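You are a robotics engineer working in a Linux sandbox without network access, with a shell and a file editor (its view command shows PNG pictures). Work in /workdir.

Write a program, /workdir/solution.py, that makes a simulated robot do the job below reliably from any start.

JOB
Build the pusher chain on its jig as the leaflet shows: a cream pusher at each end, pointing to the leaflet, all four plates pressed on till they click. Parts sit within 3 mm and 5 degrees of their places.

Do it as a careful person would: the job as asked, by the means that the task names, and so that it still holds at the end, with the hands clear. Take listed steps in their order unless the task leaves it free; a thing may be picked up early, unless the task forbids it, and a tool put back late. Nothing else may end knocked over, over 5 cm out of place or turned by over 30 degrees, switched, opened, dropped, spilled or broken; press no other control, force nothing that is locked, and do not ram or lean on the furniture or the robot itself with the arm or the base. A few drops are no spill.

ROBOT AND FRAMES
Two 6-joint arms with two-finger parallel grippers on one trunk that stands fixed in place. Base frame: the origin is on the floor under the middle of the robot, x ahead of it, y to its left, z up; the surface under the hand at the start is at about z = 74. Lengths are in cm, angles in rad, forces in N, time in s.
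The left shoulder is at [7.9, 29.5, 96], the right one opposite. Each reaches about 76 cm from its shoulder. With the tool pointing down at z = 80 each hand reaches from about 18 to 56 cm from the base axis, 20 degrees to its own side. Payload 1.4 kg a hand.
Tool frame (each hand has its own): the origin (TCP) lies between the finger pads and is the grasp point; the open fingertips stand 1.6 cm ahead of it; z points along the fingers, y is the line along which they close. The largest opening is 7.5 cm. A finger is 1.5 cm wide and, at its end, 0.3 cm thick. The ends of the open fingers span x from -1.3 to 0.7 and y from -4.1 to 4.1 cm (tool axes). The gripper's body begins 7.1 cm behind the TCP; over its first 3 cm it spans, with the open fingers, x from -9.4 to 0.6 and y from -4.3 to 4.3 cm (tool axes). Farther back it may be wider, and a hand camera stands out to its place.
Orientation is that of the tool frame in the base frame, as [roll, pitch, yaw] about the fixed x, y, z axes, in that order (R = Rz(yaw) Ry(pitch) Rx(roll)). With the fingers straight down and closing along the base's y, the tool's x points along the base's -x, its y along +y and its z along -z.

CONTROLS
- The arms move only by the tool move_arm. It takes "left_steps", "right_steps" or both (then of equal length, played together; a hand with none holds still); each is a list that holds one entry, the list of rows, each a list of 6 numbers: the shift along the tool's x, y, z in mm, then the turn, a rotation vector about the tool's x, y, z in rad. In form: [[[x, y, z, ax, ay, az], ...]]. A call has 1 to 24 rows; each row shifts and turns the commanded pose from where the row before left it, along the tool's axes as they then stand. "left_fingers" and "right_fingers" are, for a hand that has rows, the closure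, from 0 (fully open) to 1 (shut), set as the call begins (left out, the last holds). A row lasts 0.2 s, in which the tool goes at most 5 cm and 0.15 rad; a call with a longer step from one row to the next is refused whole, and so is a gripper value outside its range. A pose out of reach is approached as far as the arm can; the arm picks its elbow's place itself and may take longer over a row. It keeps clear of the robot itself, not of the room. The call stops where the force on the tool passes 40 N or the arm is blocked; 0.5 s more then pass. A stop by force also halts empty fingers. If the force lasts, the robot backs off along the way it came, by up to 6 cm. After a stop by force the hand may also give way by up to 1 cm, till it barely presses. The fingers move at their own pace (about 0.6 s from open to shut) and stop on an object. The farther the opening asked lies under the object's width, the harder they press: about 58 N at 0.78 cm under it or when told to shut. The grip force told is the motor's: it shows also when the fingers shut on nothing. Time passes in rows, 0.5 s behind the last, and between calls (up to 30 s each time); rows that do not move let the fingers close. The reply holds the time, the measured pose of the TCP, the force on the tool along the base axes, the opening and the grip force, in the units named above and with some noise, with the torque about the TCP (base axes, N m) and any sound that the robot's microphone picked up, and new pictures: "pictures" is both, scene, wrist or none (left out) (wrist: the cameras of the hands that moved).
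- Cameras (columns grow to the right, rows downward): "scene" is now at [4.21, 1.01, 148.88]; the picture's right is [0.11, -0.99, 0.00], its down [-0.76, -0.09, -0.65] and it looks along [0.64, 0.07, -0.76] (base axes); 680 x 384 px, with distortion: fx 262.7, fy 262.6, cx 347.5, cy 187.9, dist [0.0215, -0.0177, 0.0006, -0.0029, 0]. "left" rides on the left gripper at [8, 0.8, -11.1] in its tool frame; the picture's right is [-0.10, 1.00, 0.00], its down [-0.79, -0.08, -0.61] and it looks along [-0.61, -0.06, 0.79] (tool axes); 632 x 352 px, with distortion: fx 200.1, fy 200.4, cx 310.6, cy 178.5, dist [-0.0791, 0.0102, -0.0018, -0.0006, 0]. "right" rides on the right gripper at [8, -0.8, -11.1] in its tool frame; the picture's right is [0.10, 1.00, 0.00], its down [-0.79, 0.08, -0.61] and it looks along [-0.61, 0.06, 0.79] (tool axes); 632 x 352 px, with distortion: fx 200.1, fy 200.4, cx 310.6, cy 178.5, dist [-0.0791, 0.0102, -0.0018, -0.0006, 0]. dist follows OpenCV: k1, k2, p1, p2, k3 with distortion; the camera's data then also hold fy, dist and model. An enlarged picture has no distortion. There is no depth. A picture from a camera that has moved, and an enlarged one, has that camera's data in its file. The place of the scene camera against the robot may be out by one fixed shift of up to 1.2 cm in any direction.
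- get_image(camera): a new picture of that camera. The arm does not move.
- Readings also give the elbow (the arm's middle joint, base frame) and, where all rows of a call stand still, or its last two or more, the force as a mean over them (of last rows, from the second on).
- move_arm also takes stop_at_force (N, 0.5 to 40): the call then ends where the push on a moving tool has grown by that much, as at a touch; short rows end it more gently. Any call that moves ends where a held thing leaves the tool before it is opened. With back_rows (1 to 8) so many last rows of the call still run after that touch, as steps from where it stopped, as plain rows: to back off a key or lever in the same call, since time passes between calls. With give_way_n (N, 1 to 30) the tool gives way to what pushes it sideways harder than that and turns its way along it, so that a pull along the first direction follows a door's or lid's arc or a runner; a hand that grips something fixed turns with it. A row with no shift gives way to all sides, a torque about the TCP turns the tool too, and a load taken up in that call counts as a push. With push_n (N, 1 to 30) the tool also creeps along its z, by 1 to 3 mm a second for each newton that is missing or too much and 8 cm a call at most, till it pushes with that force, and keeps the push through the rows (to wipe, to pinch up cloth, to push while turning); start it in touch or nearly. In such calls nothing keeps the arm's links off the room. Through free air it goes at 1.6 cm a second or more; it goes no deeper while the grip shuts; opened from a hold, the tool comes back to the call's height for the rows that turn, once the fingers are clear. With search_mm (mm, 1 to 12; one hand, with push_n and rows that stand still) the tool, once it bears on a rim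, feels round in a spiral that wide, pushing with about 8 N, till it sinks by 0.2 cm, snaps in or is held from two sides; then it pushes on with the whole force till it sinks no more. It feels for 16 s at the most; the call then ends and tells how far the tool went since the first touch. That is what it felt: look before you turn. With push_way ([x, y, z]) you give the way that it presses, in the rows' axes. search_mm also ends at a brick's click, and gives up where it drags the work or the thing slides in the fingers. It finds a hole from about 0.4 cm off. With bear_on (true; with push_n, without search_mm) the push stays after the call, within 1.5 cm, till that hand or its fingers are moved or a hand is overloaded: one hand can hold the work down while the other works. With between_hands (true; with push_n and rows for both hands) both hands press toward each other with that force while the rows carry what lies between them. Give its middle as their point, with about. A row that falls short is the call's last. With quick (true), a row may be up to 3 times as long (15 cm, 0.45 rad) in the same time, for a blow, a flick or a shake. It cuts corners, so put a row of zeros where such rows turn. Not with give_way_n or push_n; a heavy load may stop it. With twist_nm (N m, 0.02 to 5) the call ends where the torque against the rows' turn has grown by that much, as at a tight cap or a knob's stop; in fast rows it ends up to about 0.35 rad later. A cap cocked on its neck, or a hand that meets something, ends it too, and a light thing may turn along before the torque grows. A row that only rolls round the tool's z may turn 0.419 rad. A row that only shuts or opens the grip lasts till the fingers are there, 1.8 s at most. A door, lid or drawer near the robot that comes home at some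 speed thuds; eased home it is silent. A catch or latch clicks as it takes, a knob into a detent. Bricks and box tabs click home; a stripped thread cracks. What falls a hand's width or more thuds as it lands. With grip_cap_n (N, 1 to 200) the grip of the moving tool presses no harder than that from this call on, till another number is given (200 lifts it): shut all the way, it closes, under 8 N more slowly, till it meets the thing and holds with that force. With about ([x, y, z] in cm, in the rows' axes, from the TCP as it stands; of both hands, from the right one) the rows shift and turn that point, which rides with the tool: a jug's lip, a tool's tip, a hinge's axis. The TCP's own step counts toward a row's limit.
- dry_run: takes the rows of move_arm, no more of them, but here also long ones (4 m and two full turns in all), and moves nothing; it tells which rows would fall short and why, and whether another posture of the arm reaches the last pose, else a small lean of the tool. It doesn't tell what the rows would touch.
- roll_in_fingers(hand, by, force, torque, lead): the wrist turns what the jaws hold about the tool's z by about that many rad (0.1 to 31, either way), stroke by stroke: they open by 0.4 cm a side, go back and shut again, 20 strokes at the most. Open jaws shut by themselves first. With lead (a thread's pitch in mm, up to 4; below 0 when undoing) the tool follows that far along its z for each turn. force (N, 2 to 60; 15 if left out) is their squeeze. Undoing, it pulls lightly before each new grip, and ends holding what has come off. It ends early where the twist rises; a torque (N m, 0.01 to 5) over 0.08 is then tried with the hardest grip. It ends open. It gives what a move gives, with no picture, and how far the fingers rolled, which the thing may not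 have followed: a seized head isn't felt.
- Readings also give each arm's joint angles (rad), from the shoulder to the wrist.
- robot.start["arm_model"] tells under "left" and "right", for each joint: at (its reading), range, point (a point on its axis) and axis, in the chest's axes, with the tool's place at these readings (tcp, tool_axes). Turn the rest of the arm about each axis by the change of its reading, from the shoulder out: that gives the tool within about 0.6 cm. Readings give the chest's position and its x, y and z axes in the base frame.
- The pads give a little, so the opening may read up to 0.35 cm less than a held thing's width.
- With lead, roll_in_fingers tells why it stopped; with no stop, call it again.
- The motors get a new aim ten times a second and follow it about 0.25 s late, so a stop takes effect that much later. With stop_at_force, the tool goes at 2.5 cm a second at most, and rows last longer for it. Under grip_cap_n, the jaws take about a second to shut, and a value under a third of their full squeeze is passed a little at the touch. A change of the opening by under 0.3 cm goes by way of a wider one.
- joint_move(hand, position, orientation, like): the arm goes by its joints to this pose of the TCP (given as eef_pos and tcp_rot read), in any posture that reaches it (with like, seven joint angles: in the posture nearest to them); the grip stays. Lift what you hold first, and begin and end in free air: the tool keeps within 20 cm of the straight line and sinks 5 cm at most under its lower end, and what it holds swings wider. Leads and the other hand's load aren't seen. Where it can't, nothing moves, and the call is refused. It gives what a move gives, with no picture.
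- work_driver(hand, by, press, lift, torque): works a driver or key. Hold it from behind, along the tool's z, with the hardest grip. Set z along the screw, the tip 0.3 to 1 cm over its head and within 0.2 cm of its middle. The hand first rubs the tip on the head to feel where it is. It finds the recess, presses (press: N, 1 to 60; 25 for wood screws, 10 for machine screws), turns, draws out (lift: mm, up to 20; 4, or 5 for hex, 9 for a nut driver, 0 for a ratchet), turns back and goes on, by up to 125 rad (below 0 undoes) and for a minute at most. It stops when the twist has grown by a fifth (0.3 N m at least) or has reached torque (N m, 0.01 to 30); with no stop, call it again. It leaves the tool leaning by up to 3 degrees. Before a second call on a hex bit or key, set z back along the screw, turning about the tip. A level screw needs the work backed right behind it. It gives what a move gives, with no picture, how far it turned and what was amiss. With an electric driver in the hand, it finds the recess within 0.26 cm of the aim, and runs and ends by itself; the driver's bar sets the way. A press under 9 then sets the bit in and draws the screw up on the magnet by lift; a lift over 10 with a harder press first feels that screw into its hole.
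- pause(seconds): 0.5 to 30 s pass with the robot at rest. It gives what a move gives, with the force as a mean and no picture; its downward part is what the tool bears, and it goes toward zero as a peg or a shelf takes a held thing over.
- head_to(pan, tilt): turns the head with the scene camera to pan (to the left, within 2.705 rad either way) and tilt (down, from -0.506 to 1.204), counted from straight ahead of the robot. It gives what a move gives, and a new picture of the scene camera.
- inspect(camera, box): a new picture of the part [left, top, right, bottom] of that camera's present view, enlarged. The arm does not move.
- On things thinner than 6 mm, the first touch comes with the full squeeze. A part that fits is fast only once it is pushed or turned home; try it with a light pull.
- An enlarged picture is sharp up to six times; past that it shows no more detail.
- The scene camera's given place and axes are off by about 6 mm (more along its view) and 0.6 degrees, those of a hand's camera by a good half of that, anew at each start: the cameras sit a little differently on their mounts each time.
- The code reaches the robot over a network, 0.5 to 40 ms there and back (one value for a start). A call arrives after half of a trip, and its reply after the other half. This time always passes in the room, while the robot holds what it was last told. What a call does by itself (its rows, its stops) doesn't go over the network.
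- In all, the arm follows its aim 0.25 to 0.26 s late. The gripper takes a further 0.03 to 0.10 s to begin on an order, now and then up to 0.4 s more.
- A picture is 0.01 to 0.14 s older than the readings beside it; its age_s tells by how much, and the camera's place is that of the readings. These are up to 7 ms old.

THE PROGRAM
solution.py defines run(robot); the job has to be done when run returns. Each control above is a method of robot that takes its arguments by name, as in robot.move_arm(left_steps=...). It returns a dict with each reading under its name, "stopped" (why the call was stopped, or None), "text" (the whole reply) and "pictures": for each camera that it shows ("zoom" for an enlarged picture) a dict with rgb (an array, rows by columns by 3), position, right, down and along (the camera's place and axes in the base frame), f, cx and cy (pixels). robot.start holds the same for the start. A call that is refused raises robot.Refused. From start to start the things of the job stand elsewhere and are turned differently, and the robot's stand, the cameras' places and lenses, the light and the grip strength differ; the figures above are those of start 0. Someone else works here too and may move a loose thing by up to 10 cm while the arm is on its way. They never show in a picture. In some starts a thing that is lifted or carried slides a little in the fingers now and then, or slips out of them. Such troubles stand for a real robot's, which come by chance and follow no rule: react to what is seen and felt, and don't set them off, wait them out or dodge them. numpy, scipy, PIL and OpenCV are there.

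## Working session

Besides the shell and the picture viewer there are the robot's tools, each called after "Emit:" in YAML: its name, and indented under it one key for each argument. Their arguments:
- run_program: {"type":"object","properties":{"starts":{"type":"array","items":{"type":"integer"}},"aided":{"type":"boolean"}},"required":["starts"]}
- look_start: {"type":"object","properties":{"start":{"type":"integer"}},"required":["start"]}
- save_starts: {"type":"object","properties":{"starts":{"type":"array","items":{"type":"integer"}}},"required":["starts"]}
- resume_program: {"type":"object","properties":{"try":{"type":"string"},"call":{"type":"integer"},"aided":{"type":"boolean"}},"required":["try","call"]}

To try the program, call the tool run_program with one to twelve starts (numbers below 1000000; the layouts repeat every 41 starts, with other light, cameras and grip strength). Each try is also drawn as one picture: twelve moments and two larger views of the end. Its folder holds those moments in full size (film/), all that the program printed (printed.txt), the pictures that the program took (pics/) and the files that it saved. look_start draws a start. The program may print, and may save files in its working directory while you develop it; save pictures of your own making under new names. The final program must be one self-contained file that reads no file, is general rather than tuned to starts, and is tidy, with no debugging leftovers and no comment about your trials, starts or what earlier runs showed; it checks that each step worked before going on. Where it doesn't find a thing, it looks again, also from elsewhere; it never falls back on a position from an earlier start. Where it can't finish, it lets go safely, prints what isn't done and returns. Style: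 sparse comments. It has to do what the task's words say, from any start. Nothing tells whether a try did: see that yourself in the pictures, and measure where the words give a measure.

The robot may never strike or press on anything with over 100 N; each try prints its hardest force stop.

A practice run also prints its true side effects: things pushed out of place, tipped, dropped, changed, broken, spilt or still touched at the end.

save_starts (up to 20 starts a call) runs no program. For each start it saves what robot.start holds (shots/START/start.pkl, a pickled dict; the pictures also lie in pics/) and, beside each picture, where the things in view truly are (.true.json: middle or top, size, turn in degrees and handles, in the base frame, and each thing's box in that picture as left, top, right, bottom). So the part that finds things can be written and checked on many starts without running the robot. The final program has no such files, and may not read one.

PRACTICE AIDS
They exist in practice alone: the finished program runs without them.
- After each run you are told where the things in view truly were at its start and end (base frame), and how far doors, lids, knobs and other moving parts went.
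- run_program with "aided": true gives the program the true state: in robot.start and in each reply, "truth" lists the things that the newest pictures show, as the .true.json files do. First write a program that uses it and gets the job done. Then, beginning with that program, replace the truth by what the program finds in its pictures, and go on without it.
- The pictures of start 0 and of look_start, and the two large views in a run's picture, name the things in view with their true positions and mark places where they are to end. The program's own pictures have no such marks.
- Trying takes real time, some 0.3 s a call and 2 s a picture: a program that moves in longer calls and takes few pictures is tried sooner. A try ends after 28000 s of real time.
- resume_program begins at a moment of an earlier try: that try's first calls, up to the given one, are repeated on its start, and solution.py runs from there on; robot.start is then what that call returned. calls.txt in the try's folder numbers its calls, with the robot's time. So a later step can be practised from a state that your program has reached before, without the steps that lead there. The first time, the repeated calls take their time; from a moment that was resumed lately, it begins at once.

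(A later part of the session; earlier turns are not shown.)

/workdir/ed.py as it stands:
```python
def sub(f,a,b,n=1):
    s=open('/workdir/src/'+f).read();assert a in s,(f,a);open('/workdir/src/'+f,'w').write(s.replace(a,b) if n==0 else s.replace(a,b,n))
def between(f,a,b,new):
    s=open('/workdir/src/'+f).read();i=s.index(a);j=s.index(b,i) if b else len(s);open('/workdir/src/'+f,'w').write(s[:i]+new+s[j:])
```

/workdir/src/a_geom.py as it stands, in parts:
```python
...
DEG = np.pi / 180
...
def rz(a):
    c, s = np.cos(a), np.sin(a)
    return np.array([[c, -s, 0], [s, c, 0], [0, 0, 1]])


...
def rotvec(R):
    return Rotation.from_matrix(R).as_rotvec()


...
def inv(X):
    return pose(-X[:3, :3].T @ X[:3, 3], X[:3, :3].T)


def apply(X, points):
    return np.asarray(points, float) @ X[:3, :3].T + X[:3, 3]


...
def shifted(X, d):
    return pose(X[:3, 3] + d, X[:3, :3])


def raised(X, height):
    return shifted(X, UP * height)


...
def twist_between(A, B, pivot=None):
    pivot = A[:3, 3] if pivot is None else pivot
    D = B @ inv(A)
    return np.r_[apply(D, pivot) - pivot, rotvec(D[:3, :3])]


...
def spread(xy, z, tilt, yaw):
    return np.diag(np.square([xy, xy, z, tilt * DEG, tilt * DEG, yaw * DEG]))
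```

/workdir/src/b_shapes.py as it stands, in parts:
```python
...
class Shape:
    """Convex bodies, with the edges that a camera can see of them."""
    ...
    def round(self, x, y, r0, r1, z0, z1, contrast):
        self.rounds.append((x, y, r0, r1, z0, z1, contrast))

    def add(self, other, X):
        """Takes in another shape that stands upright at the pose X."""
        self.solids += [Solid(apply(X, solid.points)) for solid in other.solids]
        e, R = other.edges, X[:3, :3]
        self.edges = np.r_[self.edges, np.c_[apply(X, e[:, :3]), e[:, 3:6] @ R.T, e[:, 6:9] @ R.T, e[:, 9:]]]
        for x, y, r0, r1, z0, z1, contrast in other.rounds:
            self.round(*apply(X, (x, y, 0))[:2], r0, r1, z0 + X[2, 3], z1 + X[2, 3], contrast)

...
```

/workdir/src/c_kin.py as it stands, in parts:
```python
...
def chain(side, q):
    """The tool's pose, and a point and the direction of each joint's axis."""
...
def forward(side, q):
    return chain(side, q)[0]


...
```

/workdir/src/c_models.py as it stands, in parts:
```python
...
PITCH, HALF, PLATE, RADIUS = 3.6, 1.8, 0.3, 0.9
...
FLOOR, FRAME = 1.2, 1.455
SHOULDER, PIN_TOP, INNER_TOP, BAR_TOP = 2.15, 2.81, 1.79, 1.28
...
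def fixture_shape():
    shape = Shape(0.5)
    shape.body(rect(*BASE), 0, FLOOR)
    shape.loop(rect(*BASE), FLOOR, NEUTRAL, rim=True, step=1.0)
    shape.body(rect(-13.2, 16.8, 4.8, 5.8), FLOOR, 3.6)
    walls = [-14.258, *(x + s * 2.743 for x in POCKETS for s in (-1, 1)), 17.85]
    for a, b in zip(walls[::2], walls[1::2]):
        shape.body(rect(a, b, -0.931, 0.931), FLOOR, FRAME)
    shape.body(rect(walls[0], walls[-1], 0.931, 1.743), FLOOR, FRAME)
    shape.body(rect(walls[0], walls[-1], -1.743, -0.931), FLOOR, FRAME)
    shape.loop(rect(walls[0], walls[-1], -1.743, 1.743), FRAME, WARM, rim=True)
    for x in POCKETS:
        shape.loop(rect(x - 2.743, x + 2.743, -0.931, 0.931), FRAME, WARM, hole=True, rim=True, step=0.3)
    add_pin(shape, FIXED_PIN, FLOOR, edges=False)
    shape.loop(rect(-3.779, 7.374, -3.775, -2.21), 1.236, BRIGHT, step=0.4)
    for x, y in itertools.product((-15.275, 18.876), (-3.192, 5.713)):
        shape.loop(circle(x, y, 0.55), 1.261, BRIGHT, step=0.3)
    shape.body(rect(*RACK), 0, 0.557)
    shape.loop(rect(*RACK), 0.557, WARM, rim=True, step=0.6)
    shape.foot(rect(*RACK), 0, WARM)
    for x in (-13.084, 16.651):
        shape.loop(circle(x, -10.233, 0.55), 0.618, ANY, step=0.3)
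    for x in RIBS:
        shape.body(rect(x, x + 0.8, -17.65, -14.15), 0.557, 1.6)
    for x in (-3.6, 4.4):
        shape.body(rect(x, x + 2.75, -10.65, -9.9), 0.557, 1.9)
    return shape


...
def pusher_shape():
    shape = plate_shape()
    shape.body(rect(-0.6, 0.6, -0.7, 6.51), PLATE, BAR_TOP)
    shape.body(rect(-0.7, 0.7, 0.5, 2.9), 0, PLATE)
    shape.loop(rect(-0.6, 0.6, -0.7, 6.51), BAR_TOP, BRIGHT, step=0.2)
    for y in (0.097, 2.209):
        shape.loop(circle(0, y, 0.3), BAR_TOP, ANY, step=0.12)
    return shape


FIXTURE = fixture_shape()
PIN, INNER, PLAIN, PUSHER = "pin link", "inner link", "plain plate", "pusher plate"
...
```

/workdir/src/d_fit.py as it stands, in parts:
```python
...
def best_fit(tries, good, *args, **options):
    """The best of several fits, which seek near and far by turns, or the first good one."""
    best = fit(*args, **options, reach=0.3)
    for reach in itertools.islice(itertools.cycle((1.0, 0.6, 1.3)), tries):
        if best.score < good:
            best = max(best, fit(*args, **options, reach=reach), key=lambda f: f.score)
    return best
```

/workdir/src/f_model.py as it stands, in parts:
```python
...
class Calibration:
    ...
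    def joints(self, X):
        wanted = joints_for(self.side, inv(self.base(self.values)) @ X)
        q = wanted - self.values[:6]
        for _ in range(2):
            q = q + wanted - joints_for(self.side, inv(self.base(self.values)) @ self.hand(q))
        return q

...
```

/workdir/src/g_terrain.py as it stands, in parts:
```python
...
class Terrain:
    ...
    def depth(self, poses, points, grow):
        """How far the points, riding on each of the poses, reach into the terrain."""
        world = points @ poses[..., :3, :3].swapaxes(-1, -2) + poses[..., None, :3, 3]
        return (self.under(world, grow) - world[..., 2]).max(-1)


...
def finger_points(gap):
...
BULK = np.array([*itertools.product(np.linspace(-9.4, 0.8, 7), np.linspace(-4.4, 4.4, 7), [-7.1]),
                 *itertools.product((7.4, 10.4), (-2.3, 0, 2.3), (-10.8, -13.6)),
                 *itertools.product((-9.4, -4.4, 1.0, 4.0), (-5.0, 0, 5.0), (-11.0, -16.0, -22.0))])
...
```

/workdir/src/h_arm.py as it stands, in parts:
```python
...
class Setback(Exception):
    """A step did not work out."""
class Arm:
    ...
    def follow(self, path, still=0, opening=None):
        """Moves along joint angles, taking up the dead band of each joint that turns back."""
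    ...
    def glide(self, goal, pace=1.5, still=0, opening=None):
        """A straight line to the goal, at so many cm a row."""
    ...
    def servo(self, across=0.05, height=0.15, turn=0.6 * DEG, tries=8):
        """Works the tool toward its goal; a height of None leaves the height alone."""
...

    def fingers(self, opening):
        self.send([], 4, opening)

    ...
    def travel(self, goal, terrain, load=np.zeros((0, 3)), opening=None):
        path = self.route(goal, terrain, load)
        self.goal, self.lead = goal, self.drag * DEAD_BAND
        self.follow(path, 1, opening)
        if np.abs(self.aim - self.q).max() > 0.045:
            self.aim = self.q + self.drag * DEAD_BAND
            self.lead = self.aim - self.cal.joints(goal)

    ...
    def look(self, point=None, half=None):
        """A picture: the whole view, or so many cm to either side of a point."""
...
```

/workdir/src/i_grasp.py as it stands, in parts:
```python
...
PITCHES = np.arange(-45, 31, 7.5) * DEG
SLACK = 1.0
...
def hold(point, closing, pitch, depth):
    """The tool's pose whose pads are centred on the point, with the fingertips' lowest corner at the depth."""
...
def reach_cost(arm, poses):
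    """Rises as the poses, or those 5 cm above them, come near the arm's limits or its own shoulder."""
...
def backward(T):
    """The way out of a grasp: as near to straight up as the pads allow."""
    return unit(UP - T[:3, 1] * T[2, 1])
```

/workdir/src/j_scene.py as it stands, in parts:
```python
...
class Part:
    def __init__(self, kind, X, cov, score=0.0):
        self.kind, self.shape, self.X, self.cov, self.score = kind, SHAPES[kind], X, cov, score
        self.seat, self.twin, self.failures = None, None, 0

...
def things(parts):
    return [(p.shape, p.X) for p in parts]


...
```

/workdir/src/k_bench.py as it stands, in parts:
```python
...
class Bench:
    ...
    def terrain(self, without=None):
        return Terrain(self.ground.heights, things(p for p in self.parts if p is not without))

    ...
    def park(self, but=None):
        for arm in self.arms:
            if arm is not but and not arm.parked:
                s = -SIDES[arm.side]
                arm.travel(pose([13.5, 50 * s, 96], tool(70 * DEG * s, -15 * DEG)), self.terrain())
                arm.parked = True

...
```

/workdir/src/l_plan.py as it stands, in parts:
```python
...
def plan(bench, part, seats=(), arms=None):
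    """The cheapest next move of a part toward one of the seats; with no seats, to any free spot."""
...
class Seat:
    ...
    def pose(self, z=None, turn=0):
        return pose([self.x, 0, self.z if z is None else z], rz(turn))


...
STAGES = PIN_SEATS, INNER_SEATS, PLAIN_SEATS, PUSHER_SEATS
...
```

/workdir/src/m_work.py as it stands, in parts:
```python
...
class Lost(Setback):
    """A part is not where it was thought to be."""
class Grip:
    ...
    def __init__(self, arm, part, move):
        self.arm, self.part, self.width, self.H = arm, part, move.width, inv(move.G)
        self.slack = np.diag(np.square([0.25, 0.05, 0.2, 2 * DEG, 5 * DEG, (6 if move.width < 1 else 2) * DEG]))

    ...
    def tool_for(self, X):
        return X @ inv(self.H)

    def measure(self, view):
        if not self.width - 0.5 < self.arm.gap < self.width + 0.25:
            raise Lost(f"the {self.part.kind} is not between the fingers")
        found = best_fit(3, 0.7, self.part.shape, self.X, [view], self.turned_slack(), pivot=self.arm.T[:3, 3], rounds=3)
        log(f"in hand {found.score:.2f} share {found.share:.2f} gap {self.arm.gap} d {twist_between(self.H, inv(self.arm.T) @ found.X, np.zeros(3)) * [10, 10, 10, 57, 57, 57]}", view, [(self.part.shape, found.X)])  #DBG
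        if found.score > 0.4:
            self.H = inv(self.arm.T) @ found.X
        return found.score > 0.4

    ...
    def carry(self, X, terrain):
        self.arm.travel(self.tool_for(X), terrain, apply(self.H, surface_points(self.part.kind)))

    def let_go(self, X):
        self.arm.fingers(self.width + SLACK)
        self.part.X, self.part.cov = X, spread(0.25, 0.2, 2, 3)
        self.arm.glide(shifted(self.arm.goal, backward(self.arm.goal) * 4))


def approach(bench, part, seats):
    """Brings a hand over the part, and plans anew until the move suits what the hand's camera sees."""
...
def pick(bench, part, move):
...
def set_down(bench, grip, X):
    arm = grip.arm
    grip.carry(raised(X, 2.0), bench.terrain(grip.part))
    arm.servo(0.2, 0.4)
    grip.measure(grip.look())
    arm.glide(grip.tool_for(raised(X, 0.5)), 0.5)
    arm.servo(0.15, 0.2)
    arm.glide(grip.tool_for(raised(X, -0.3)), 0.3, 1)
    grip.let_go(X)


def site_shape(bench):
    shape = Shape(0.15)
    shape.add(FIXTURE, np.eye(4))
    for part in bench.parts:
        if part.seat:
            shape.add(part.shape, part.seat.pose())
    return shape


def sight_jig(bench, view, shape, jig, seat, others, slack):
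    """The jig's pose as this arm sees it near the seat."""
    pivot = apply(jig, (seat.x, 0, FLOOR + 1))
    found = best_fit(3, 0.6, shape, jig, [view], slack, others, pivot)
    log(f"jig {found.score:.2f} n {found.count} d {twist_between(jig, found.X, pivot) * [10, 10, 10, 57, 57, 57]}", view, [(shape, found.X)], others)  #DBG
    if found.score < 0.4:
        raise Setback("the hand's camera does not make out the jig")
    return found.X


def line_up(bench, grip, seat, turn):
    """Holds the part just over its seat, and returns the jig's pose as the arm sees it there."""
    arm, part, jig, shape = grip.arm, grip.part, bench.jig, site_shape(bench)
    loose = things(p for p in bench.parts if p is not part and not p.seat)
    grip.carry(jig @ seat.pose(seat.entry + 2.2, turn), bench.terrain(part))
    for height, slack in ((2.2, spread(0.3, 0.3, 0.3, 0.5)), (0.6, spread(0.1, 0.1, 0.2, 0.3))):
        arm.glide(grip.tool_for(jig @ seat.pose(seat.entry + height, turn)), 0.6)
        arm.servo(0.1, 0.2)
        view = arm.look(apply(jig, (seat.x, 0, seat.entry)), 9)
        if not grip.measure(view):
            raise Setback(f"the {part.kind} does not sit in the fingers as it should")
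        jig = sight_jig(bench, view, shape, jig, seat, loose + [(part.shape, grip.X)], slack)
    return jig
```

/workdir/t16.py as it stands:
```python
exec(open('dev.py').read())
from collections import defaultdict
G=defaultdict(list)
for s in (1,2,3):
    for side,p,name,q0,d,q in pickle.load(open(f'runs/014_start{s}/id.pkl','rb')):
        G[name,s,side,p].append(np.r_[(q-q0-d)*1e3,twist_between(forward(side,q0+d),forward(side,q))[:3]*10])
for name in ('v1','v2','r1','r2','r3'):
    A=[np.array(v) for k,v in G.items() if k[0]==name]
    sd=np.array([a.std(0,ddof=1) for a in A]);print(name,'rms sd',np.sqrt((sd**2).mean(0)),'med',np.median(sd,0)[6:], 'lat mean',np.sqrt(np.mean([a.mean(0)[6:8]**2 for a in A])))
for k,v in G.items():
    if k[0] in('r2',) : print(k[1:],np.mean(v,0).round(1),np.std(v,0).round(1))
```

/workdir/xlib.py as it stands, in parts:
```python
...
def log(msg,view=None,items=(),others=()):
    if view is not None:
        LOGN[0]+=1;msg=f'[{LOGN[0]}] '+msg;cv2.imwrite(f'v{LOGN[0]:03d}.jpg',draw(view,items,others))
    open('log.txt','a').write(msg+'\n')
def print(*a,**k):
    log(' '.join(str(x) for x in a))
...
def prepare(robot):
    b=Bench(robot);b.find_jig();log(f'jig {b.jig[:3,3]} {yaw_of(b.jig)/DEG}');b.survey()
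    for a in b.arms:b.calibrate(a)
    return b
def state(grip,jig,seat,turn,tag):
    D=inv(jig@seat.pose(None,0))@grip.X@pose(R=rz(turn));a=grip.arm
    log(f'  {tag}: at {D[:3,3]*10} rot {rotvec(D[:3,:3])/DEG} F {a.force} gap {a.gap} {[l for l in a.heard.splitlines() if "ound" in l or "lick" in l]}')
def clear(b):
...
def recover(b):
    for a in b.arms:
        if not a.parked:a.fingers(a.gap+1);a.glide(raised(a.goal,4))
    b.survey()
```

```bash
cd /workdir; cat >> t16.py <<'EOF'
print()
L=pickle.load(open(f'runs/014_start2/id.pkl','rb'))
for side,p,name,q0,d,q in L[:18]+L[30:42]:
    print(name,(d*1e3).round(1),((q-q0)*1e3).round(1),(twist_between(forward(side,q0),forward(side,q0+d))[:3]*10).round(1),(twist_between(forward(side,q0),forward(side,q))[:3]*10).round(1))
EOF
python t16.py | sed 's/  */ /g' | tail -30
```

```text
v1 [-1.6 -1. -0.1 0.2 2.9 -1. ] [ -1.2 -15.3 6.7 -1.2 3.1 -2.7] [0.6 1. 0.4] [0.5 1. 4.5]
v1 [-0.4 -0.3 -0.2 1. 1.1 -2.7] [ -1.1 -15.9 0.7 1.9 2.4 -2.6] [0. 0.5 0.2] [1.5 0.4 6.1]
v1 [-0.6 -1.5 0.8 2.2 -0.8 -0.1] [ -0.6 -15. 6.8 -0.7 2.7 -2.2] [-0.5 0.3 0.5] [0.2 0.8 4.4]
v1 [ 1.6 -0. -0.2 1.5 0. 2.1] [ 2. -15.7 13. -1.2 1.6 -1.5] [-0.6 -0.5 0.1] [-1.9 0.3 3.4]
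v1 [-2.4 1. -1.1 -0.5 -3. -3.3] [ -1.4 -16.3 9. -5.1 2. -3. ] [ 0.6 0.4 -0.1] [0.8 0.8 4.3]
v1 [-0.4 0.9 0.8 2. 0.4 -0.2] [ -0.7 -13.4 6.5 1.1 2.4 -2.3] [-0.7 0.6 -0.5] [-0.3 1. 3.9]
v2 [-0.9 -0.9 -0.1 0.1 -0.5 1.7] [ -0.2 -17.7 14.1 -7.9 1.7 -0.8] [0.2 0.1 0.4] [-0.1 0.5 3.7]
v2 [ 2.1 1.7 -0.3 -0.3 -1.1 1.5] [ 3.7 -11.8 1.5 1.4 2.7 2.2] [-0.5 -1. -0.6] [ 0.1 -1.3 4.3]
v2 [ 1. -1.4 0.8 -0.1 -0.5 1.9] [ 0.4 -11.2 0.9 1.4 2.7 2. ] [-0.3 -0.5 0.4] [ 0.8 -0.1 4.2]
v2 [ 2.3 -0.6 2.9 2.8 -2.4 -0.7] [ 1.2 -10.6 5.8 2.2 2.2 1.9] [-1.9 -0.6 -0.2] [-1. 0.2 3. ]
v2 [ 0.2 -1.2 0.2 -0.2 -0.1 1.7] [ -0.2 -14.7 8.4 -0.3 0.6 1.5] [ 0.1 -0.2 0.4] [-0.6 0.4 4. ]
v2 [ 3.3 -1. 1.1 1.3 1.5 3.2] [ 0. -17.2 7.5 -1.8 1.7 1.7] [-1. -0.9 0.2] [0.3 0.1 5.1]
r1 [-0.4 1.8 -2.2 1.3 -2.1 -0.7] [ -1.5 -15.2 5.2 -0.6 8.9 -3.1] [ 0. -0.2 -0.2] [1.2 1.9 4.7]
r1 [-1.2 -1.1 -1.6 -1.9 0.3 -0.6] [ -2.7 -21.4 7.8 -3.2 7.1 -6.3] [1.2 0.1 0.7] [1.8 2. 6.5]
r1 [-2.2 0.2 -2.2 1.1 -1.9 -1.5] [ -3.5 -19.8 14.1 -10.2 8.9 -8. ] [0.6 0.5 0.4] [1.7 2.8 4.3]
r1 [-0.3 -1.1 -1.7 -0.3 0.8 -0.7] [ -4.8 -17.4 7.4 -5.9 8.9 -8.3] [ 0.8 -0. 0.8] [2.6 3. 4.9]
r1 [ 0.4 0.4 0.1 -0.7 0.9 2.1] [ -3.4 -14.4 1.7 0.2 9.6 -5. ] [ 0.1 -0.1 -0.2] [2.3 2.5 5.1]
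r1 [-2.6 0.8 2. 1.8 -0.1 -0.2] [ -7.4 -15.9 10.8 -1.4 8.2 -6.8] [-0.6 1.4 -0.6] [0.9 4.7 3.8]
v1 [ 1. 2.7 1.3 1.4 2.2 -3. ] [ -0.3 -12.9 8.2 -0. -1.8 -3.2] [-0.9 0.6 -1.8] [-0.8 0.5 4. ]
v1 [-1.6 1.7 -3.6 -1.4 -1.7 0.1] [ -1.1 -12.7 11.5 -6.9 -1.5 -3. ] [ 1.3 -0.2 0.3] [0. 0.5 3.3]
v1 [ 3. -1.4 1.2 1. 1.8 1.2] [ 1.6 -13.2 19.3 -5.8 -1.4 -2.1] [-1. -0.9 0.3] [-2.8 0.7 1.1]
v1 [-0.9 -1.9 0.1 1.4 -0.6 0.7] [ 1.1 -11.2 14.5 -5.7 -0.1 -1.4] [0.1 0.3 0.9] [-1.6 0.4 1.6]
v1 [ 1.1 2.5 0.9 0.7 -2.3 -1.7] [-0. -8.6 -2.1 7.9 -0.5 -2.5] [-1.1 -0.3 -1.6] [-0.3 0.2 4.5]
v1 [ 0.4 -0.5 -2.4 2.5 -0.3 0.7] [ 1. -10.6 11.3 -2.6 0.7 -1.4] [-0. -0.3 0.8] [-1.4 0.5 2.1]
v2 [-0. -0.3 -2.3 1. -1.6 1.8] [ -0.2 -11.4 11.2 -2.5 1.5 -0.9] [ 0.2 -0.6 0.8] [-0.9 1.1 2.5]
v2 [-1.1 -1. -0. -1.8 -0.9 -1.9] [ 0.4 -14.3 11.7 -6.2 1.4 -2.7] [0.7 0.1 0.6] [-0.2 0.3 4. ]
v2 [-2.5 -1.5 -0.6 -1.3 -0.6 0.1] [ -0.4 -11.5 -6.4 4.9 0.4 -1.8] [1.2 0.7 1. ] [ 1.8 -0.8 7.5]
v2 [-2.1 -1.3 -1.3 3.4 1.7 1.7] [ 0.7 -13. 10.3 3.3 2.8 1.6] [0.5 1.2 0.9] [-1.8 1.3 3.3]
v2 [ 1.4 -0.5 2.3 -3. 1.6 3. ] [ 1.4 -15.2 13.5 -9. 2.5 5. ] [-0.2 -0.6 -0.3] [-0.2 -0.5 4.1]
v2 [ 1.8 1.8 -3.9 -0.8 -1.3 1.4] [ 1.5 -12.4 4.3 -4. 2.2 4.7] [ 0.3 -1.7 0.3] [ 0.7 -1.2 5.2]
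```

```bash
cd /workdir
python - <<'EOF'
from ed import *
sub('h_arm.py','''    def fingers(self''','''    def trim(self, point, across, tries=20):
        """Brings a point that rides on the tool right over its goal, by the wrist's finer steps alone."""
        trace = []  #DBG
        for _ in range(tries):
            miss = twist_between(self.T, self.goal, apply(self.T, point))[[0, 1, 5]]
            trace.append((miss * [10, 10, 57]).round(1).tolist())  #DBG
            if np.abs(miss[:2]).max() < across and abs(miss[2]) < across / 3:
                break
            X, points, axes = chain(self.side, self.q)
            slopes = np.c_[np.cross(axes, apply(X, point) - points)[:, :2], axes[:, 2]][3:].T
            step = np.linalg.solve(slopes, miss).clip(-0.012, 0.012)
            matters = np.abs(step) * np.linalg.norm(slopes * [[1], [1], [3]], axis=0) > 0.6 * across
            self.lead = self.lead + np.r_[0, 0, 0, 0.7 * step * matters]
            self.follow([self.cal.joints(self.goal)])
        print("   trim", _, trace)  #DBG

    def fingers(self''')
sub('m_work.py','''    def let_go(self, X):
        self.arm.fingers(self.width + SLACK)
        self.part.X, self.part.cov = X, spread(0.25, 0.2, 2, 3)
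        self.arm.glide(shifted(self.arm.goal, backward(self.arm.goal) * 4))''','''    def let_go(self, X):
        arm = self.arm
        arm.fingers(self.width + SLACK)
        self.part.X, self.part.cov = X, spread(0.25, 0.2, 3, 3)
        arm.glide(shifted(self.tool_for(X), backward(arm.goal) * 3.5), 0.7)''')
between('m_work.py','def site_shape',None,'''def site_shape(bench):
    shape = Shape(0.15)
    shape.add(FIXTURE, np.eye(4))
    for part in bench.parts:
        if part.seat:
            shape.add(part.shape, part.seat.pose(), thin=3)
    return shape


def sight_jig(bench, view, jig, seat, slack, *others):
    """The jig's pose as this arm sees it near the seat."""
    pivot, shape = apply(jig, (seat.x, 0, FLOOR + 1)), site_shape(bench)
    others = [*others, *things(p for p in bench.parts if not p.seat and not p.held)]
    found = best_fit(3, 0.65, shape, jig, [view], slack, others, pivot)
    log(f"jig {found.score:.2f} n {found.count} d {twist_between(jig, found.X, pivot) * [10, 10, 10, 57, 57, 57]}", view, [(shape, found.X)], others)  #DBG
    if found.score < 0.4:
        raise Setback("the hand's camera does not make out the jig")
    return found.X


def line_up(bench, grip, seat, turn, jig):
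    """Holds the part just over its seat, and returns the jig's pose as the arm sees it there."""
    arm, part = grip.arm, grip.part
    for height, slack in ((2.2, spread(0.25, 0.25, 0.3, 0.4)), (0.6, spread(0.08, 0.08, 0.15, 0.2))):
        arm.glide(grip.tool_for(jig @ seat.pose(seat.entry + height, turn)), 0.6)
        arm.servo(0.15, 0.2)
        view = arm.look(apply(jig, (seat.x, 0, seat.entry)), 10)
        if not grip.measure(view):
            raise Setback(f"the {part.kind} does not sit in the fingers as it should")
        jig = sight_jig(bench, view, jig, seat, slack, (part.shape, grip.X))
    arm.glide(grip.tool_for(jig @ seat.pose(seat.entry + 0.17, turn)), 0.3)
    arm.servo(0.15, 0.12)
    arm.trim(grip.H[:3, 3], 0.018 if seat.kind == PIN else 0.03)
    return jig


def insert(bench, grip, seat, X):
    """Lowers the part into its seat and lets go; returns the jig's pose as the arm sees it."""
    arm, jig, turn = grip.arm, bench.jig, 0 if (inv(bench.jig) @ X)[0, 0] > 0 else np.pi
    grip.carry(jig @ seat.pose(seat.entry + 2.2, turn), bench.terrain(grip.part))
    for _ in range(4):
        jig = line_up(bench, grip, seat, turn, jig)
        state(grip, jig, seat, turn, "over")  #DBG
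        if seat.kind == PIN:
            break
        for push in (0.1, 0.6, 1.3):
            arm.glide(grip.tool_for(jig @ seat.pose(seat.release - push, turn)), 0.4, 1)
            state(grip, jig, seat, turn, f"push {push}")  #DBG
            short = (inv(jig) @ grip.X)[2, 3] - seat.release
            if short < 0.12:
                break
        if short < 0.6 * (seat.entry - seat.release):
            break
    grip.let_go(jig @ seat.pose(seat.release, turn))
    return jig


def examine(bench, arm, part, seat, jig):
    """Looks at a part that should be in its seat; returns its pose relative to the seat, and the jig's pose."""
    view, part.held = arm.look(apply(jig, (seat.x, 0, seat.entry)), 9), False
    jig = sight_jig(bench, view, jig, seat, spread(0.1, 0.1, 0.15, 0.2))
    others = [(site_shape(bench), raised(jig, -0.15))]
    found = best_fit(3, 0.75, part.shape, part.X, [view], spread(0.15, 0.2, 4, 2), others, part.middle, rounds=3)
    D = inv(jig @ seat.pose()) @ found.X
    D = D @ pose(R=rz(0 if D[0, 0] > 0 else np.pi))
    log(f"examine {found.score:.2f} {D[:3, 3] * 10} rot {rotvec(D[:3, :3]) / DEG}", view, [(part.shape, found.X)], others)  #DBG
    if found.score < 0.45:
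        raise Lost(f"the {part.kind} is not where it was let go")
    part.X = found.X
    return D, jig
''')
sub('m_work.py','''        self.slack = np''','''        part.held = True
        self.slack = np''')
sub('m_work.py','''    grip.let_go(X)
''','''    grip.let_go(X)
    grip.part.held = False
''')
sub('m_work.py','if found.score > 0.4:\n            self.H','if found.score > 0.55:\n            self.H')
sub('m_work.py','return found.score > 0.4','return found.score > 0.55')
sub('j_scene.py','self.seat, self.twin, self.failures = None, None, 0','self.seat, self.twin, self.held, self.failures = None, None, False, 0')
sub('b_shapes.py','def add(self, other, X):','def add(self, other, X, thin=1):')
sub('b_shapes.py','e, R = other.edges, X[:3, :3]','e, R = other.edges[::thin], X[:3, :3]')
sub('c_models.py','shape = Shape(0.5)','shape = Shape(0.3)')
sub('c_models.py','hole=True, rim=True, step=0.3)','hole=True, rim=True, step=0.15)')
sub('c_models.py','BRIGHT, step=0.4)','BRIGHT)')
sub('c_models.py','BRIGHT, step=0.3)','BRIGHT, step=0.2)')
EOF
cat > e9.py <<'EOF'
def press(b,a,p,seat,jig):
    top=(0,0,BAR_TOP if p.kind==PUSHER else PLATE);X=jig@seat.pose(seat.release)
    G=np.array([hold(top,c*DEG,pi,top[2]) for c in (0,90,180,270) for pi in PITCHES]);lean=np.array([pi for c in range(4) for pi in PITCHES])
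    ter=b.terrain(p);T=X@G;cost=reach_cost(a,T)+(lean/.5)**2+np.where(ter.depth(T,BULK,1.)>-.7,np.inf,0)+np.where(ter.depth(T,finger_points(0.),.2)>-.1,np.inf,0)
    i=np.argmin(cost);T=T[i];log(f'press closing {i//len(PITCHES)*90} lean {lean[i]/DEG:.0f}')
    a.travel(raised(T,2.5),b.terrain(),opening=0);a.servo(.2,.3)
    D,jig=examine(b,a,p,seat,jig);T=jig@seat.pose(seat.release)@G[i]
    a.glide(raised(T,.4),.5);a.servo(.08,.15);rec=[]
    for d in (.3,1,2,3,4,5,6,7):
        a.glide(raised(T,-d),.35,2);r=a.reply;rec.append((a.side,a.aim.copy(),a.q.copy(),a.force,r[a.side+'_moment']))
        snd=[l for l in a.heard.splitlines() if not l.startswith(("left_","right_","t:","chest","head","left joints","right joints"))]
        log(f'   depth {d} off {jig[:3,:3].T@(a.T[:3,3]-T[:3,3])*10} F {a.force} {snd} {[k for k in r if "sound" in k or "hear" in k]}')
        if snd or a.force[2]>32:break
    REC.extend(rec);pickle.dump(REC,open('press.pkl','wb'))
    a.glide(raised(T,.5),.7);a.glide(raised(T,2.5),1,1,opening=4.);a.fingers(4.)
    examine(b,a,p,seat,jig)
REC=[]
def fill(b,seat):
    T=[b.jig@seat.pose(seat.release,t) for t in seat.turns];p=None
    for k in range(7):
        try:
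            if p is None:p=min((p for p in b.parts if p.kind==seat.kind and not p.seat),key=lambda p:plan(b,p,T).cost)
            m=approach(b,p,T);log(f'== {seat.kind} {seat.x:.1f} {m.arm.side} w{m.width} pitch {np.arccos(min(1,-(m.X@m.G)[2,2]))/DEG:.0f} final {m.final} cost {m.cost:.1f}')
            g=pick(b,p,m)
            if not m.final:set_down(b,g,m.X);continue
            jig=insert(b,g,seat,m.X);D,jig=examine(b,g.arm,p,seat,jig)
            hi=apply(D,[(x,y,0) for x,y in ((2.7,0),(-2.7,0),(0,.9),(0,-.9))])[:,2].max()
            if np.abs(D[:2,3]).max()>.17 or hi>{PIN:.15,INNER:.35}.get(seat.kind,.75):log(f'NOT SEATED {hi}');continue
            if seat.kind in (PLAIN,PUSHER):press(b,g.arm,p,seat,jig)
            p.seat=seat;p.X=b.jig@seat.pose();return
        except Setback as e:
            log(f'SETBACK {e}');recover(b);p=None
def run(robot):
    b=prepare(robot);clear(b)
    for st in STAGES:
        for seat in st: fill(b,seat)
    b.park()
EOF
python build.py xlib.py e9.py
```

```text
1646 lines
```

Emit:
run_program:
  starts: [0,1,5]
  aided: true

```text
start 0: the program ran to its end; ended at 1398 s after 1011 calls; force stops 0; side effects: none; picture: runs/015_start0/film.png
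truly, at the start (base frame, cm): pin link middle [31.7, 25.1, 75.4], turned 135.0 degrees; inner link middle [47.7, -40.1, 74.9], turned 69.0 degrees; pin link middle [46.0, 16.8, 75.4], turned 84.0 degrees; inner link middle [44.2, -21.2, 74.9], turned -47.0 degrees; pin link middle [38.1, 37.5, 75.4], turned -14.0 degrees; inner link middle [54.1, -23.8, 74.9], turned 153.0 degrees; pin link middle [62.4, 34.4, 75.4], turned -69.0 degrees; inner link middle [32.9, -39.9, 74.9], turned -83.0 degrees; pusher plate middle [39.3, 4.0, 76.3], turned -90.0 degrees; plain plate middle [32.1, 6.8, 74.2], turned 69.0 degrees; plain plate middle [45.8, -10.8, 75.1], turned 177.0 degrees; pusher plate middle [37.5, -8.5, 76.2], turned 21.0 degrees
truly, at the end (base frame, cm): pin link middle [52.6, 12.5, 76.6], turned 90.0 degrees; inner link middle [52.5, 1.7, 76.4], turned 90.0 degrees; pin link middle [52.5, 5.3, 76.6], turned 90.0 degrees; inner link middle [52.5, -5.4, 76.4], turned -90.0 degrees; pin link middle [52.5, -1.8, 76.6], turned -90.0 degrees; inner link middle [54.1, -23.8, 74.9], turned 153.0 degrees; pin link middle [52.5, -8.9, 76.6], turned -91.0 degrees; inner link middle [52.5, -12.5, 76.4], turned -91.0 degrees; pusher plate middle [55.4, 12.5, 78.0], turned -90.0 degrees; plain plate middle [52.5, -1.8, 77.5], turned 90.0 degrees; plain plate middle [52.5, 5.3, 77.5], turned 90.0 degrees; pusher plate middle [55.3, -9.0, 78.0], turned -91.0 degrees

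start 1: the program ran to its end; ended at 999 s after 740 calls; force stops 0; side effects: none; picture: runs/015_start1/film.png
truly, at the start (base frame, cm): pin link middle [30.5, 27.5, 75.4], turned -104.0 degrees; inner link middle [51.0, -34.7, 74.9], turned -44.0 degrees; pin link middle [55.3, 29.2, 75.4], turned 170.0 degrees; inner link middle [45.4, -25.3, 74.9], turned 156.0 degrees; pin link middle [34.3, 43.2, 75.4], turned 80.0 degrees; inner link middle [47.7, -19.2, 74.9], turned 28.0 degrees; pin link middle [46.4, 43.0, 75.4], turned 45.0 degrees; inner link middle [39.1, -13.6, 74.9], turned -66.0 degrees; pusher plate middle [31.5, 8.9, 75.3], turned 91.0 degrees; plain plate middle [29.4, 14.2, 75.3], turned 178.0 degrees; plain plate middle [31.1, -18.1, 74.2], turned 75.0 degrees; pusher plate middle [33.6, 0.2, 76.1], turned 18.0 degrees
truly, at the end (base frame, cm): pin link middle [47.5, -4.0, 76.6], turned -90.0 degrees; inner link middle [47.5, -0.4, 76.4], turned 90.0 degrees; pin link middle [47.5, 3.2, 76.6], turned -90.0 degrees; inner link middle [47.6, 6.8, 76.4], turned -90.0 degrees; pin link middle [47.5, 17.6, 76.6], turned 90.0 degrees; inner link middle [47.5, -7.6, 76.4], turned 90.0 degrees; pin link middle [47.5, 10.4, 76.6], turned 90.0 degrees; inner link middle [47.5, 14.0, 76.4], turned -90.0 degrees; pusher plate middle [50.4, -4.0, 78.0], turned -90.0 degrees; plain plate middle [47.5, 3.2, 77.5], turned -90.0 degrees; plain plate middle [47.5, 10.4, 77.5], turned 90.0 degrees; pusher plate middle [50.3, 17.6, 78.0], turned -90.0 degrees

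start 5: the program ran to its end; ended at 1174 s after 875 calls; force stops 0; side effects: none; picture: runs/015_start5/film.png
truly, at the start (base frame, cm): pin link middle [26.2, 23.9, 75.4], turned 94.0 degrees; inner link middle [34.7, -34.4, 74.9], turned -43.0 degrees; pin link middle [22.1, 21.2, 75.4], turned -87.0 degrees; inner link middle [31.7, -18.7, 74.9], turned 12.0 degrees; pin link middle [32.8, 41.1, 75.4], turned -84.0 degrees; inner link middle [23.9, -39.1, 74.9], turned 108.0 degrees; pin link middle [38.1, 48.8, 75.4], turned 166.0 degrees; inner link middle [29.0, -26.3, 74.9], turned 49.0 degrees; pusher plate middle [42.5, 5.6, 76.1], turned -71.0 degrees; plain plate middle [43.9, 18.6, 75.6], turned -138.0 degrees; plain plate middle [44.3, -10.3, 75.6], turned 98.0 degrees; pusher plate middle [32.2, -2.2, 75.3], turned -75.0 degrees
truly, at the end (base frame, cm): pin link middle [42.5, 3.2, 76.6], turned -90.0 degrees; inner link middle [42.5, 6.8, 76.4], turned 90.0 degrees; pin link middle [42.5, -4.0, 76.6], turned 90.0 degrees; inner link middle [42.6, 14.0, 76.4], turned 89.0 degrees; pin link middle [42.6, 17.6, 76.6], turned -90.0 degrees; inner link middle [42.5, -7.5, 76.4], turned -90.0 degrees; pin link middle [42.5, 10.4, 76.6], turned 90.0 degrees; inner link middle [42.5, -0.4, 76.4], turned 90.0 degrees; pusher plate middle [45.4, -4.0, 78.0], turned -90.0 degrees; plain plate middle [42.5, 10.4, 77.5], turned 91.0 degrees; plain plate middle [42.5, 3.2, 77.5], turned -90.0 degrees; pusher plate middle [45.4, 17.6, 78.0], turned -90.0 degrees
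```

```bash
cd /workdir; cp -r src bak/src_$(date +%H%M)
for s in 0 1 5; do echo "-- $s"; grep -E "^==|SETBACK|STOP|NOT SEATED|examine" runs/015_start$s/log.txt | sed 's/  */ /g; s/final //; s/examine/ex/;s/pitch /p/; s/ link//; s/ plate//' | cut -c1-120 | awk '/^==/{printf "\n"} {printf "%s ", $0}' | cut -c1-330; echo; done; grep -A9 "^press" runs/015_start1/log.txt | grep -E "press|depth" | sed 's/  */ /g' | cut -c1-170
```

```text
-- 0

== pin -10.8 left w4.38 p8 True cost 0.2 [9] ex 0.81 [-0.17 -0.04 0.8 ] rot [ 0.65 -0.22 -0.45] 
== pin -3.6 left w4.38 p15 True cost 0.4 [18] ex 0.82 [ 0.25 -1.28 1.45] rot [-8.06 -0.23 0.21] NOT SEATED 0.2714356408101208 
== pin -3.6 left w4.38 p23 True cost 1.0 [27] ex 0.84 [0.09 0.1 0.45] rot [ 0.85 -0.2 0.1 ] 
== pin 3.6 left w4.38 p23 True cost 1.2 [36] ex 0.84 [0.28 1.99 1.92] rot [9.4 0. 0.72] NOT SEATED 0.33872872390902686 
== pin 3.6 right w4.38 p23 True cost 0.9 [45] ex 0.79 [-0.03 -0.1 0.56] rot [ 0.86 -0.18 -0.29] 
== pin 10.8 left w4.38 p38 True cost 2.5 [54] ex 0.79 [-0.24 -0.02 0.35] rot [ 0.53 -0.06 0.2 ] 
== inner -7.2 right w1.8 p0 False cost 2.3 
== inner -7.2 left w1.8 p23 True cost 0.8 SETBACK a inner is not where it was seen 
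== inner -7.2 left w1.8 p23 True cost 0.9 SETBACK a inner is not where it was seen 
== inner -7.2 left w1.8 p23 True cost 0.9 SETBACK a inner is not where it was seen 
== inner -7.2 left w1.8 p23 True cost 0.8 SETBACK a inner is not where it was seen 
== inner -7.2 left w1.8 p23 True cost 1.1 SETBACK a inner is not where it was seen 
== inner -7.2 left w1.8 p23 True cost 1.0 SETBACK a inner is not where it was seen 
== inner 0.0 right w5.4 p30 True cost 2.2 [100] ex 0.50 [-0. 1.18 0.7 ] rot [10.39 0.09 1.83] 
== inner 7.2 right w1.8 p8 True cost 0.2 [109] ex 0.61 [-1.02 0.51 1.35] rot [ 1.34 1.15 -0.18] 
== inner 14.4 right w1.8 p0 True cost 0.0 [118] ex 0.75 [-0.23 0.42 1.27] rot [ 0.69 0.13 -0.09] 
== plain -3.6 left w1.8 p23 True cost 1.5 [127] ex 0.87 [-1.12 -0.12 3.5 ] rot [ 0.57 0.58 -0.36] [129] ex 0.90 [ 0.29 -0.21 2.17] rot [ 0.81 -0.1 -0.48] [131] ex 0.84 [ 0.18 -0.29 0.74] rot [ 1.15 -0.3 -0.08] 
== plain 3.6 right w1.8 p0 False cost 3.0 
== plain 3.6 right w1.8 p8 True cost 0.8 [149] ex 0.94 [-0.77 0.01 4.61] rot [0.4 1.15 0.25] [151] ex 0.98 [-0.21 -0.17 5.75] rot [ 1.13 -1.46 -0.05] [153] ex 0.93 [-0.94 -0.04 4.75] rot [0.62 2.6 0.14] 
== pusher -10.8 left w1.2 p15 True cost 0.4 [166] ex 0.83 [-0.16 1.34 2.11] rot [-1.75 0.9 0.46] [168] ex 0.82 [-1.15 1. -0. ] rot [-1.65 2.49 0.07] [170] ex 0.90 [-0.5 0.19 -1.44] rot [ 0.24 1.26 -0.25] 
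== pusher 10.8 right w1.2 p23 True cost 0.8 [179] ex 0.77 [-0.11 -0.22 2.8 ] rot [-1.76 -0.14 -1.24] [181] ex 0.76 [-0.33 -0.44 2.43] rot [-2.31 1.06 -1.22] [183] ex 0.87 [-0.25 -0.1 -0.14] rot [ 0.77 -0.3 -0.75] 

-- 1

== pin -10.8 left w4.38 p0 True cost 0.0 [9] ex 0.81 [0.25 0.04 1.04] rot [ 0.68 -0.15 0.09] 
== pin -3.6 left w4.38 p0 True cost 0.1 [18] ex 0.82 [-0.18 0.04 1.08] rot [ 0.4 -0.76 0.22] 
== pin 3.6 left w4.38 p8 True cost 0.3 [27] ex 0.81 [-0.03 -0.4 0.67] rot [ 0.76 -0.4 -0.23] 
== pin 10.8 left w4.38 p8 False cost 1.9 
== pin 10.8 right w4.38 p8 True cost 0.2 [43] ex 0.78 [0.24 0.12 0.41] rot [ 0.44 -0.04 0.56] 
== inner -7.2 left w1.8 p23 True cost 0.8 [52] ex 0.60 [-1.15 0.53 1.23] rot [1.76 0.26 0.09] 
== inner 0.0 right w1.8 p30 True cost 1.5 [62] ex 0.56 [0.93 0.23 1.25] rot [ 0.79 -0.22 0.18] 
== inner 7.2 right w1.8 p15 True cost 0.4 [71] ex 0.58 [0.25 0.48 1.06] rot [ 0.59 -0.22 -0.02] 
== inner 14.4 right w1.8 p0 True cost 0.0 [80] ex 0.69 [-0.22 0.09 0.26] rot [ 0.06 -0.55 -0.17] 
== plain -3.6 left w1.8 p23 True cost 1.5 [90] ex 0.92 [-0.88 0.28 1.77] rot [0.53 0.17 0.09] [92] ex 0.97 [-0.18 0.35 1.59] rot [ 0.41 -0.15 0.02] [94] ex 0.94 [-0.59 0.44 2.15] rot [0.99 0.19 0.03] 
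== plain 3.6 left w5.4 p23 True cost 3.5 [108] ex 0.84 [0.09 1.07 0.66] rot [1.13 0.68 0.27] [110] ex 0.85 [-0.42 0.38 1.44] rot [1.61 0.78 0.2 ] [112] ex 0.78 [-0.18 0.24 0.48] rot [1.81 0.82 0.32] 
== pusher -10.8 left w1.2 p0 False cost 1.8 
== pusher -10.8 left w1.2 p0 True cost 0.1 [125] ex 0.91 [-0.26 0.16 2.44] rot [-0.61 0.43 0.19] [127] ex 0.81 [-0.47 0.07 3.13] rot [-1.89 -1.07 0.11] [129] ex 0.83 [-0.41 -0.05 1.48] rot [-0.23 -0.4 0.19] SETBACK no hand can get at a pusher 
== pusher 10.8 left w1.2 p23 False cost 5.0 
== pusher 10.8 left w1.2 p30 True cost 1.4 [142] ex 0.86 [-0.19 1.08 1.61] rot [-2.21 -0.7 -0.62] [144] ex 0.88 [0.29 1.89 0.52] rot [-1.56 -0.35 -0.26] [146] ex 0.82 [ 0.49 1.74 -1.26] rot [-0.18 -0.52 -0.43] 

-- 5

== pin -10.8 left w4.38 p0 True cost 0.0 [22] ex 0.76 [-0.03 0.46 1.13] rot [ 1.03 -0.2 -0.17] 
== pin -3.6 left w4.38 p0 True cost 0.0 [31] ex 0.79 [0.23 0.21 0.75] rot [ 0.62 -0.39 -0.52] 
== pin 3.6 left w4.38 p23 False cost 1.8 
== pin 3.6 left w4.38 p0 True cost 0.0 [46] ex 0.78 [ 0.11 -0.26 1.03] rot [ 0.69 0.06 -0.1 ] 
== pin 10.8 left w0.78 p8 True cost 1.9 [55] ex 0.77 [0.17 1.3 2.01] rot [ 8.35 -0.09 0.87] NOT SEATED 0.33206072416274285 
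== pin 10.8 right w4.38 p0 True cost 0.0 [64] ex 0.76 [-0.13 -0.14 0.83] rot [ 0.64 0.18 -0.04] 
== inner -7.2 left w5.4 p23 True cost 1.6 [74] ex 0.55 [-0.51 -0.13 1.26] rot [-0.06 0.99 1.29] 
== inner 0.0 right w1.8 p15 True cost 0.6 [83] ex 0.59 [0.77 0.15 1.2 ] rot [ 0.2 -0.36 0.08] 
== inner 7.2 right w1.8 p0 True cost 0.1 [92] ex 0.64 [-0.48 0.11 -0.37] rot [ 0.96 -1.23 0.07] 
== inner 14.4 right w1.8 p8 True cost 0.1 [101] ex 0.64 [-0.41 -0.46 0.17] rot [ 0.64 -0.01 0.02] 
== plain -3.6 left w1.8 p0 True cost 0.3 [110] ex 0.93 [-1. -0.12 3.08] rot [0.17 0.22 0.56] [112] ex 0.97 [-1.31 0.19 4.59] rot [0.64 0.42 0.58] [114] ex 0.91 [-2.52 0.11 3.6 ] rot [0.7 0.24 0.53] 
== plain 3.6 right w1.8 p8 True cost 0.8 [125] ex 0.84 [0.58 0.24 3.83] rot [-0.28 -0.81 0.15] [127] ex 0.77 [-0.43 -0.04 2.11] rot [ 1.05 -0.31 0.11] [129] ex 0.69 [0.36 0.19 0.8 ] rot [ 2.17 -0.02 0.1 ] 
== pusher -10.8 left w1.2 p0 True cost 0.0 [138] ex 0.89 [-0.23 0.7 2.35] rot [-0.41 0.2 0.23] [140] ex 0.86 [-0.39 0.69 2.66] rot [-1.67 -0.59 0.19] [142] ex 0.82 [-0.52 0.54 1.33] rot [-0.3 -0.39 0.05] 
== pusher 10.8 left w1.2 p15 True cost 0.6 [159] ex 0.87 [0.01 0.19 2.31] rot [-1.83 0.2 0.19] [161] ex 0.85 [-0.03 0.34 2.26] rot [-0.66 0.74 0.67] [163] ex 0.78 [-0.05 0.69 0.06] rot [-0.14 -0.03 -0.08] 

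press closing 0 lean 0
 depth 0.3 off [0.44 0.64 0.08] F [-1.66 0.37 1.88] [] []
 depth 1 off [ 0.51 0.76 -0.32] F [-1.45 0.46 4.44] [] []
 depth 2 off [ 0.46 0.89 -0.85] F [-0.71 -0.21 7.84] [] []
 depth 3 off [ 0.05 1.09 -1.42] F [-2.3 0.44 10.39] [] []
 depth 4 off [ 0.02 1.19 -2.56] F [-1.75 -0.35 14.6 ] [] []
press closing 90 lean -15
 depth 0.3 off [2.09 0.18 1.28] F [-0.03 0.45 0.91] [] []
 depth 1 off [ 2.1 0.27 -1.64] F [ 1.01 -0.35 3.68] ['heard: snap'] ['heard']
press closing 0 lean 0
 depth 0.3 off [0.15 0.94 1.66] F [-0.74 0.78 2.41] [] []
 depth 1 off [0.26 0.65 0.09] F [ 0.89 -0.37 5.41] ['heard: snap'] ['heard']
press closing 90 lean -22
 depth 0.3 off [ 0.79 0.27 -0.53] F [0.22 0.43 1.46] [] []
 depth 1 off [ 1.17 -0.26 -3.66] F [ 1.1 -0.72 3.05] ['heard: snap'] ['heard']
```

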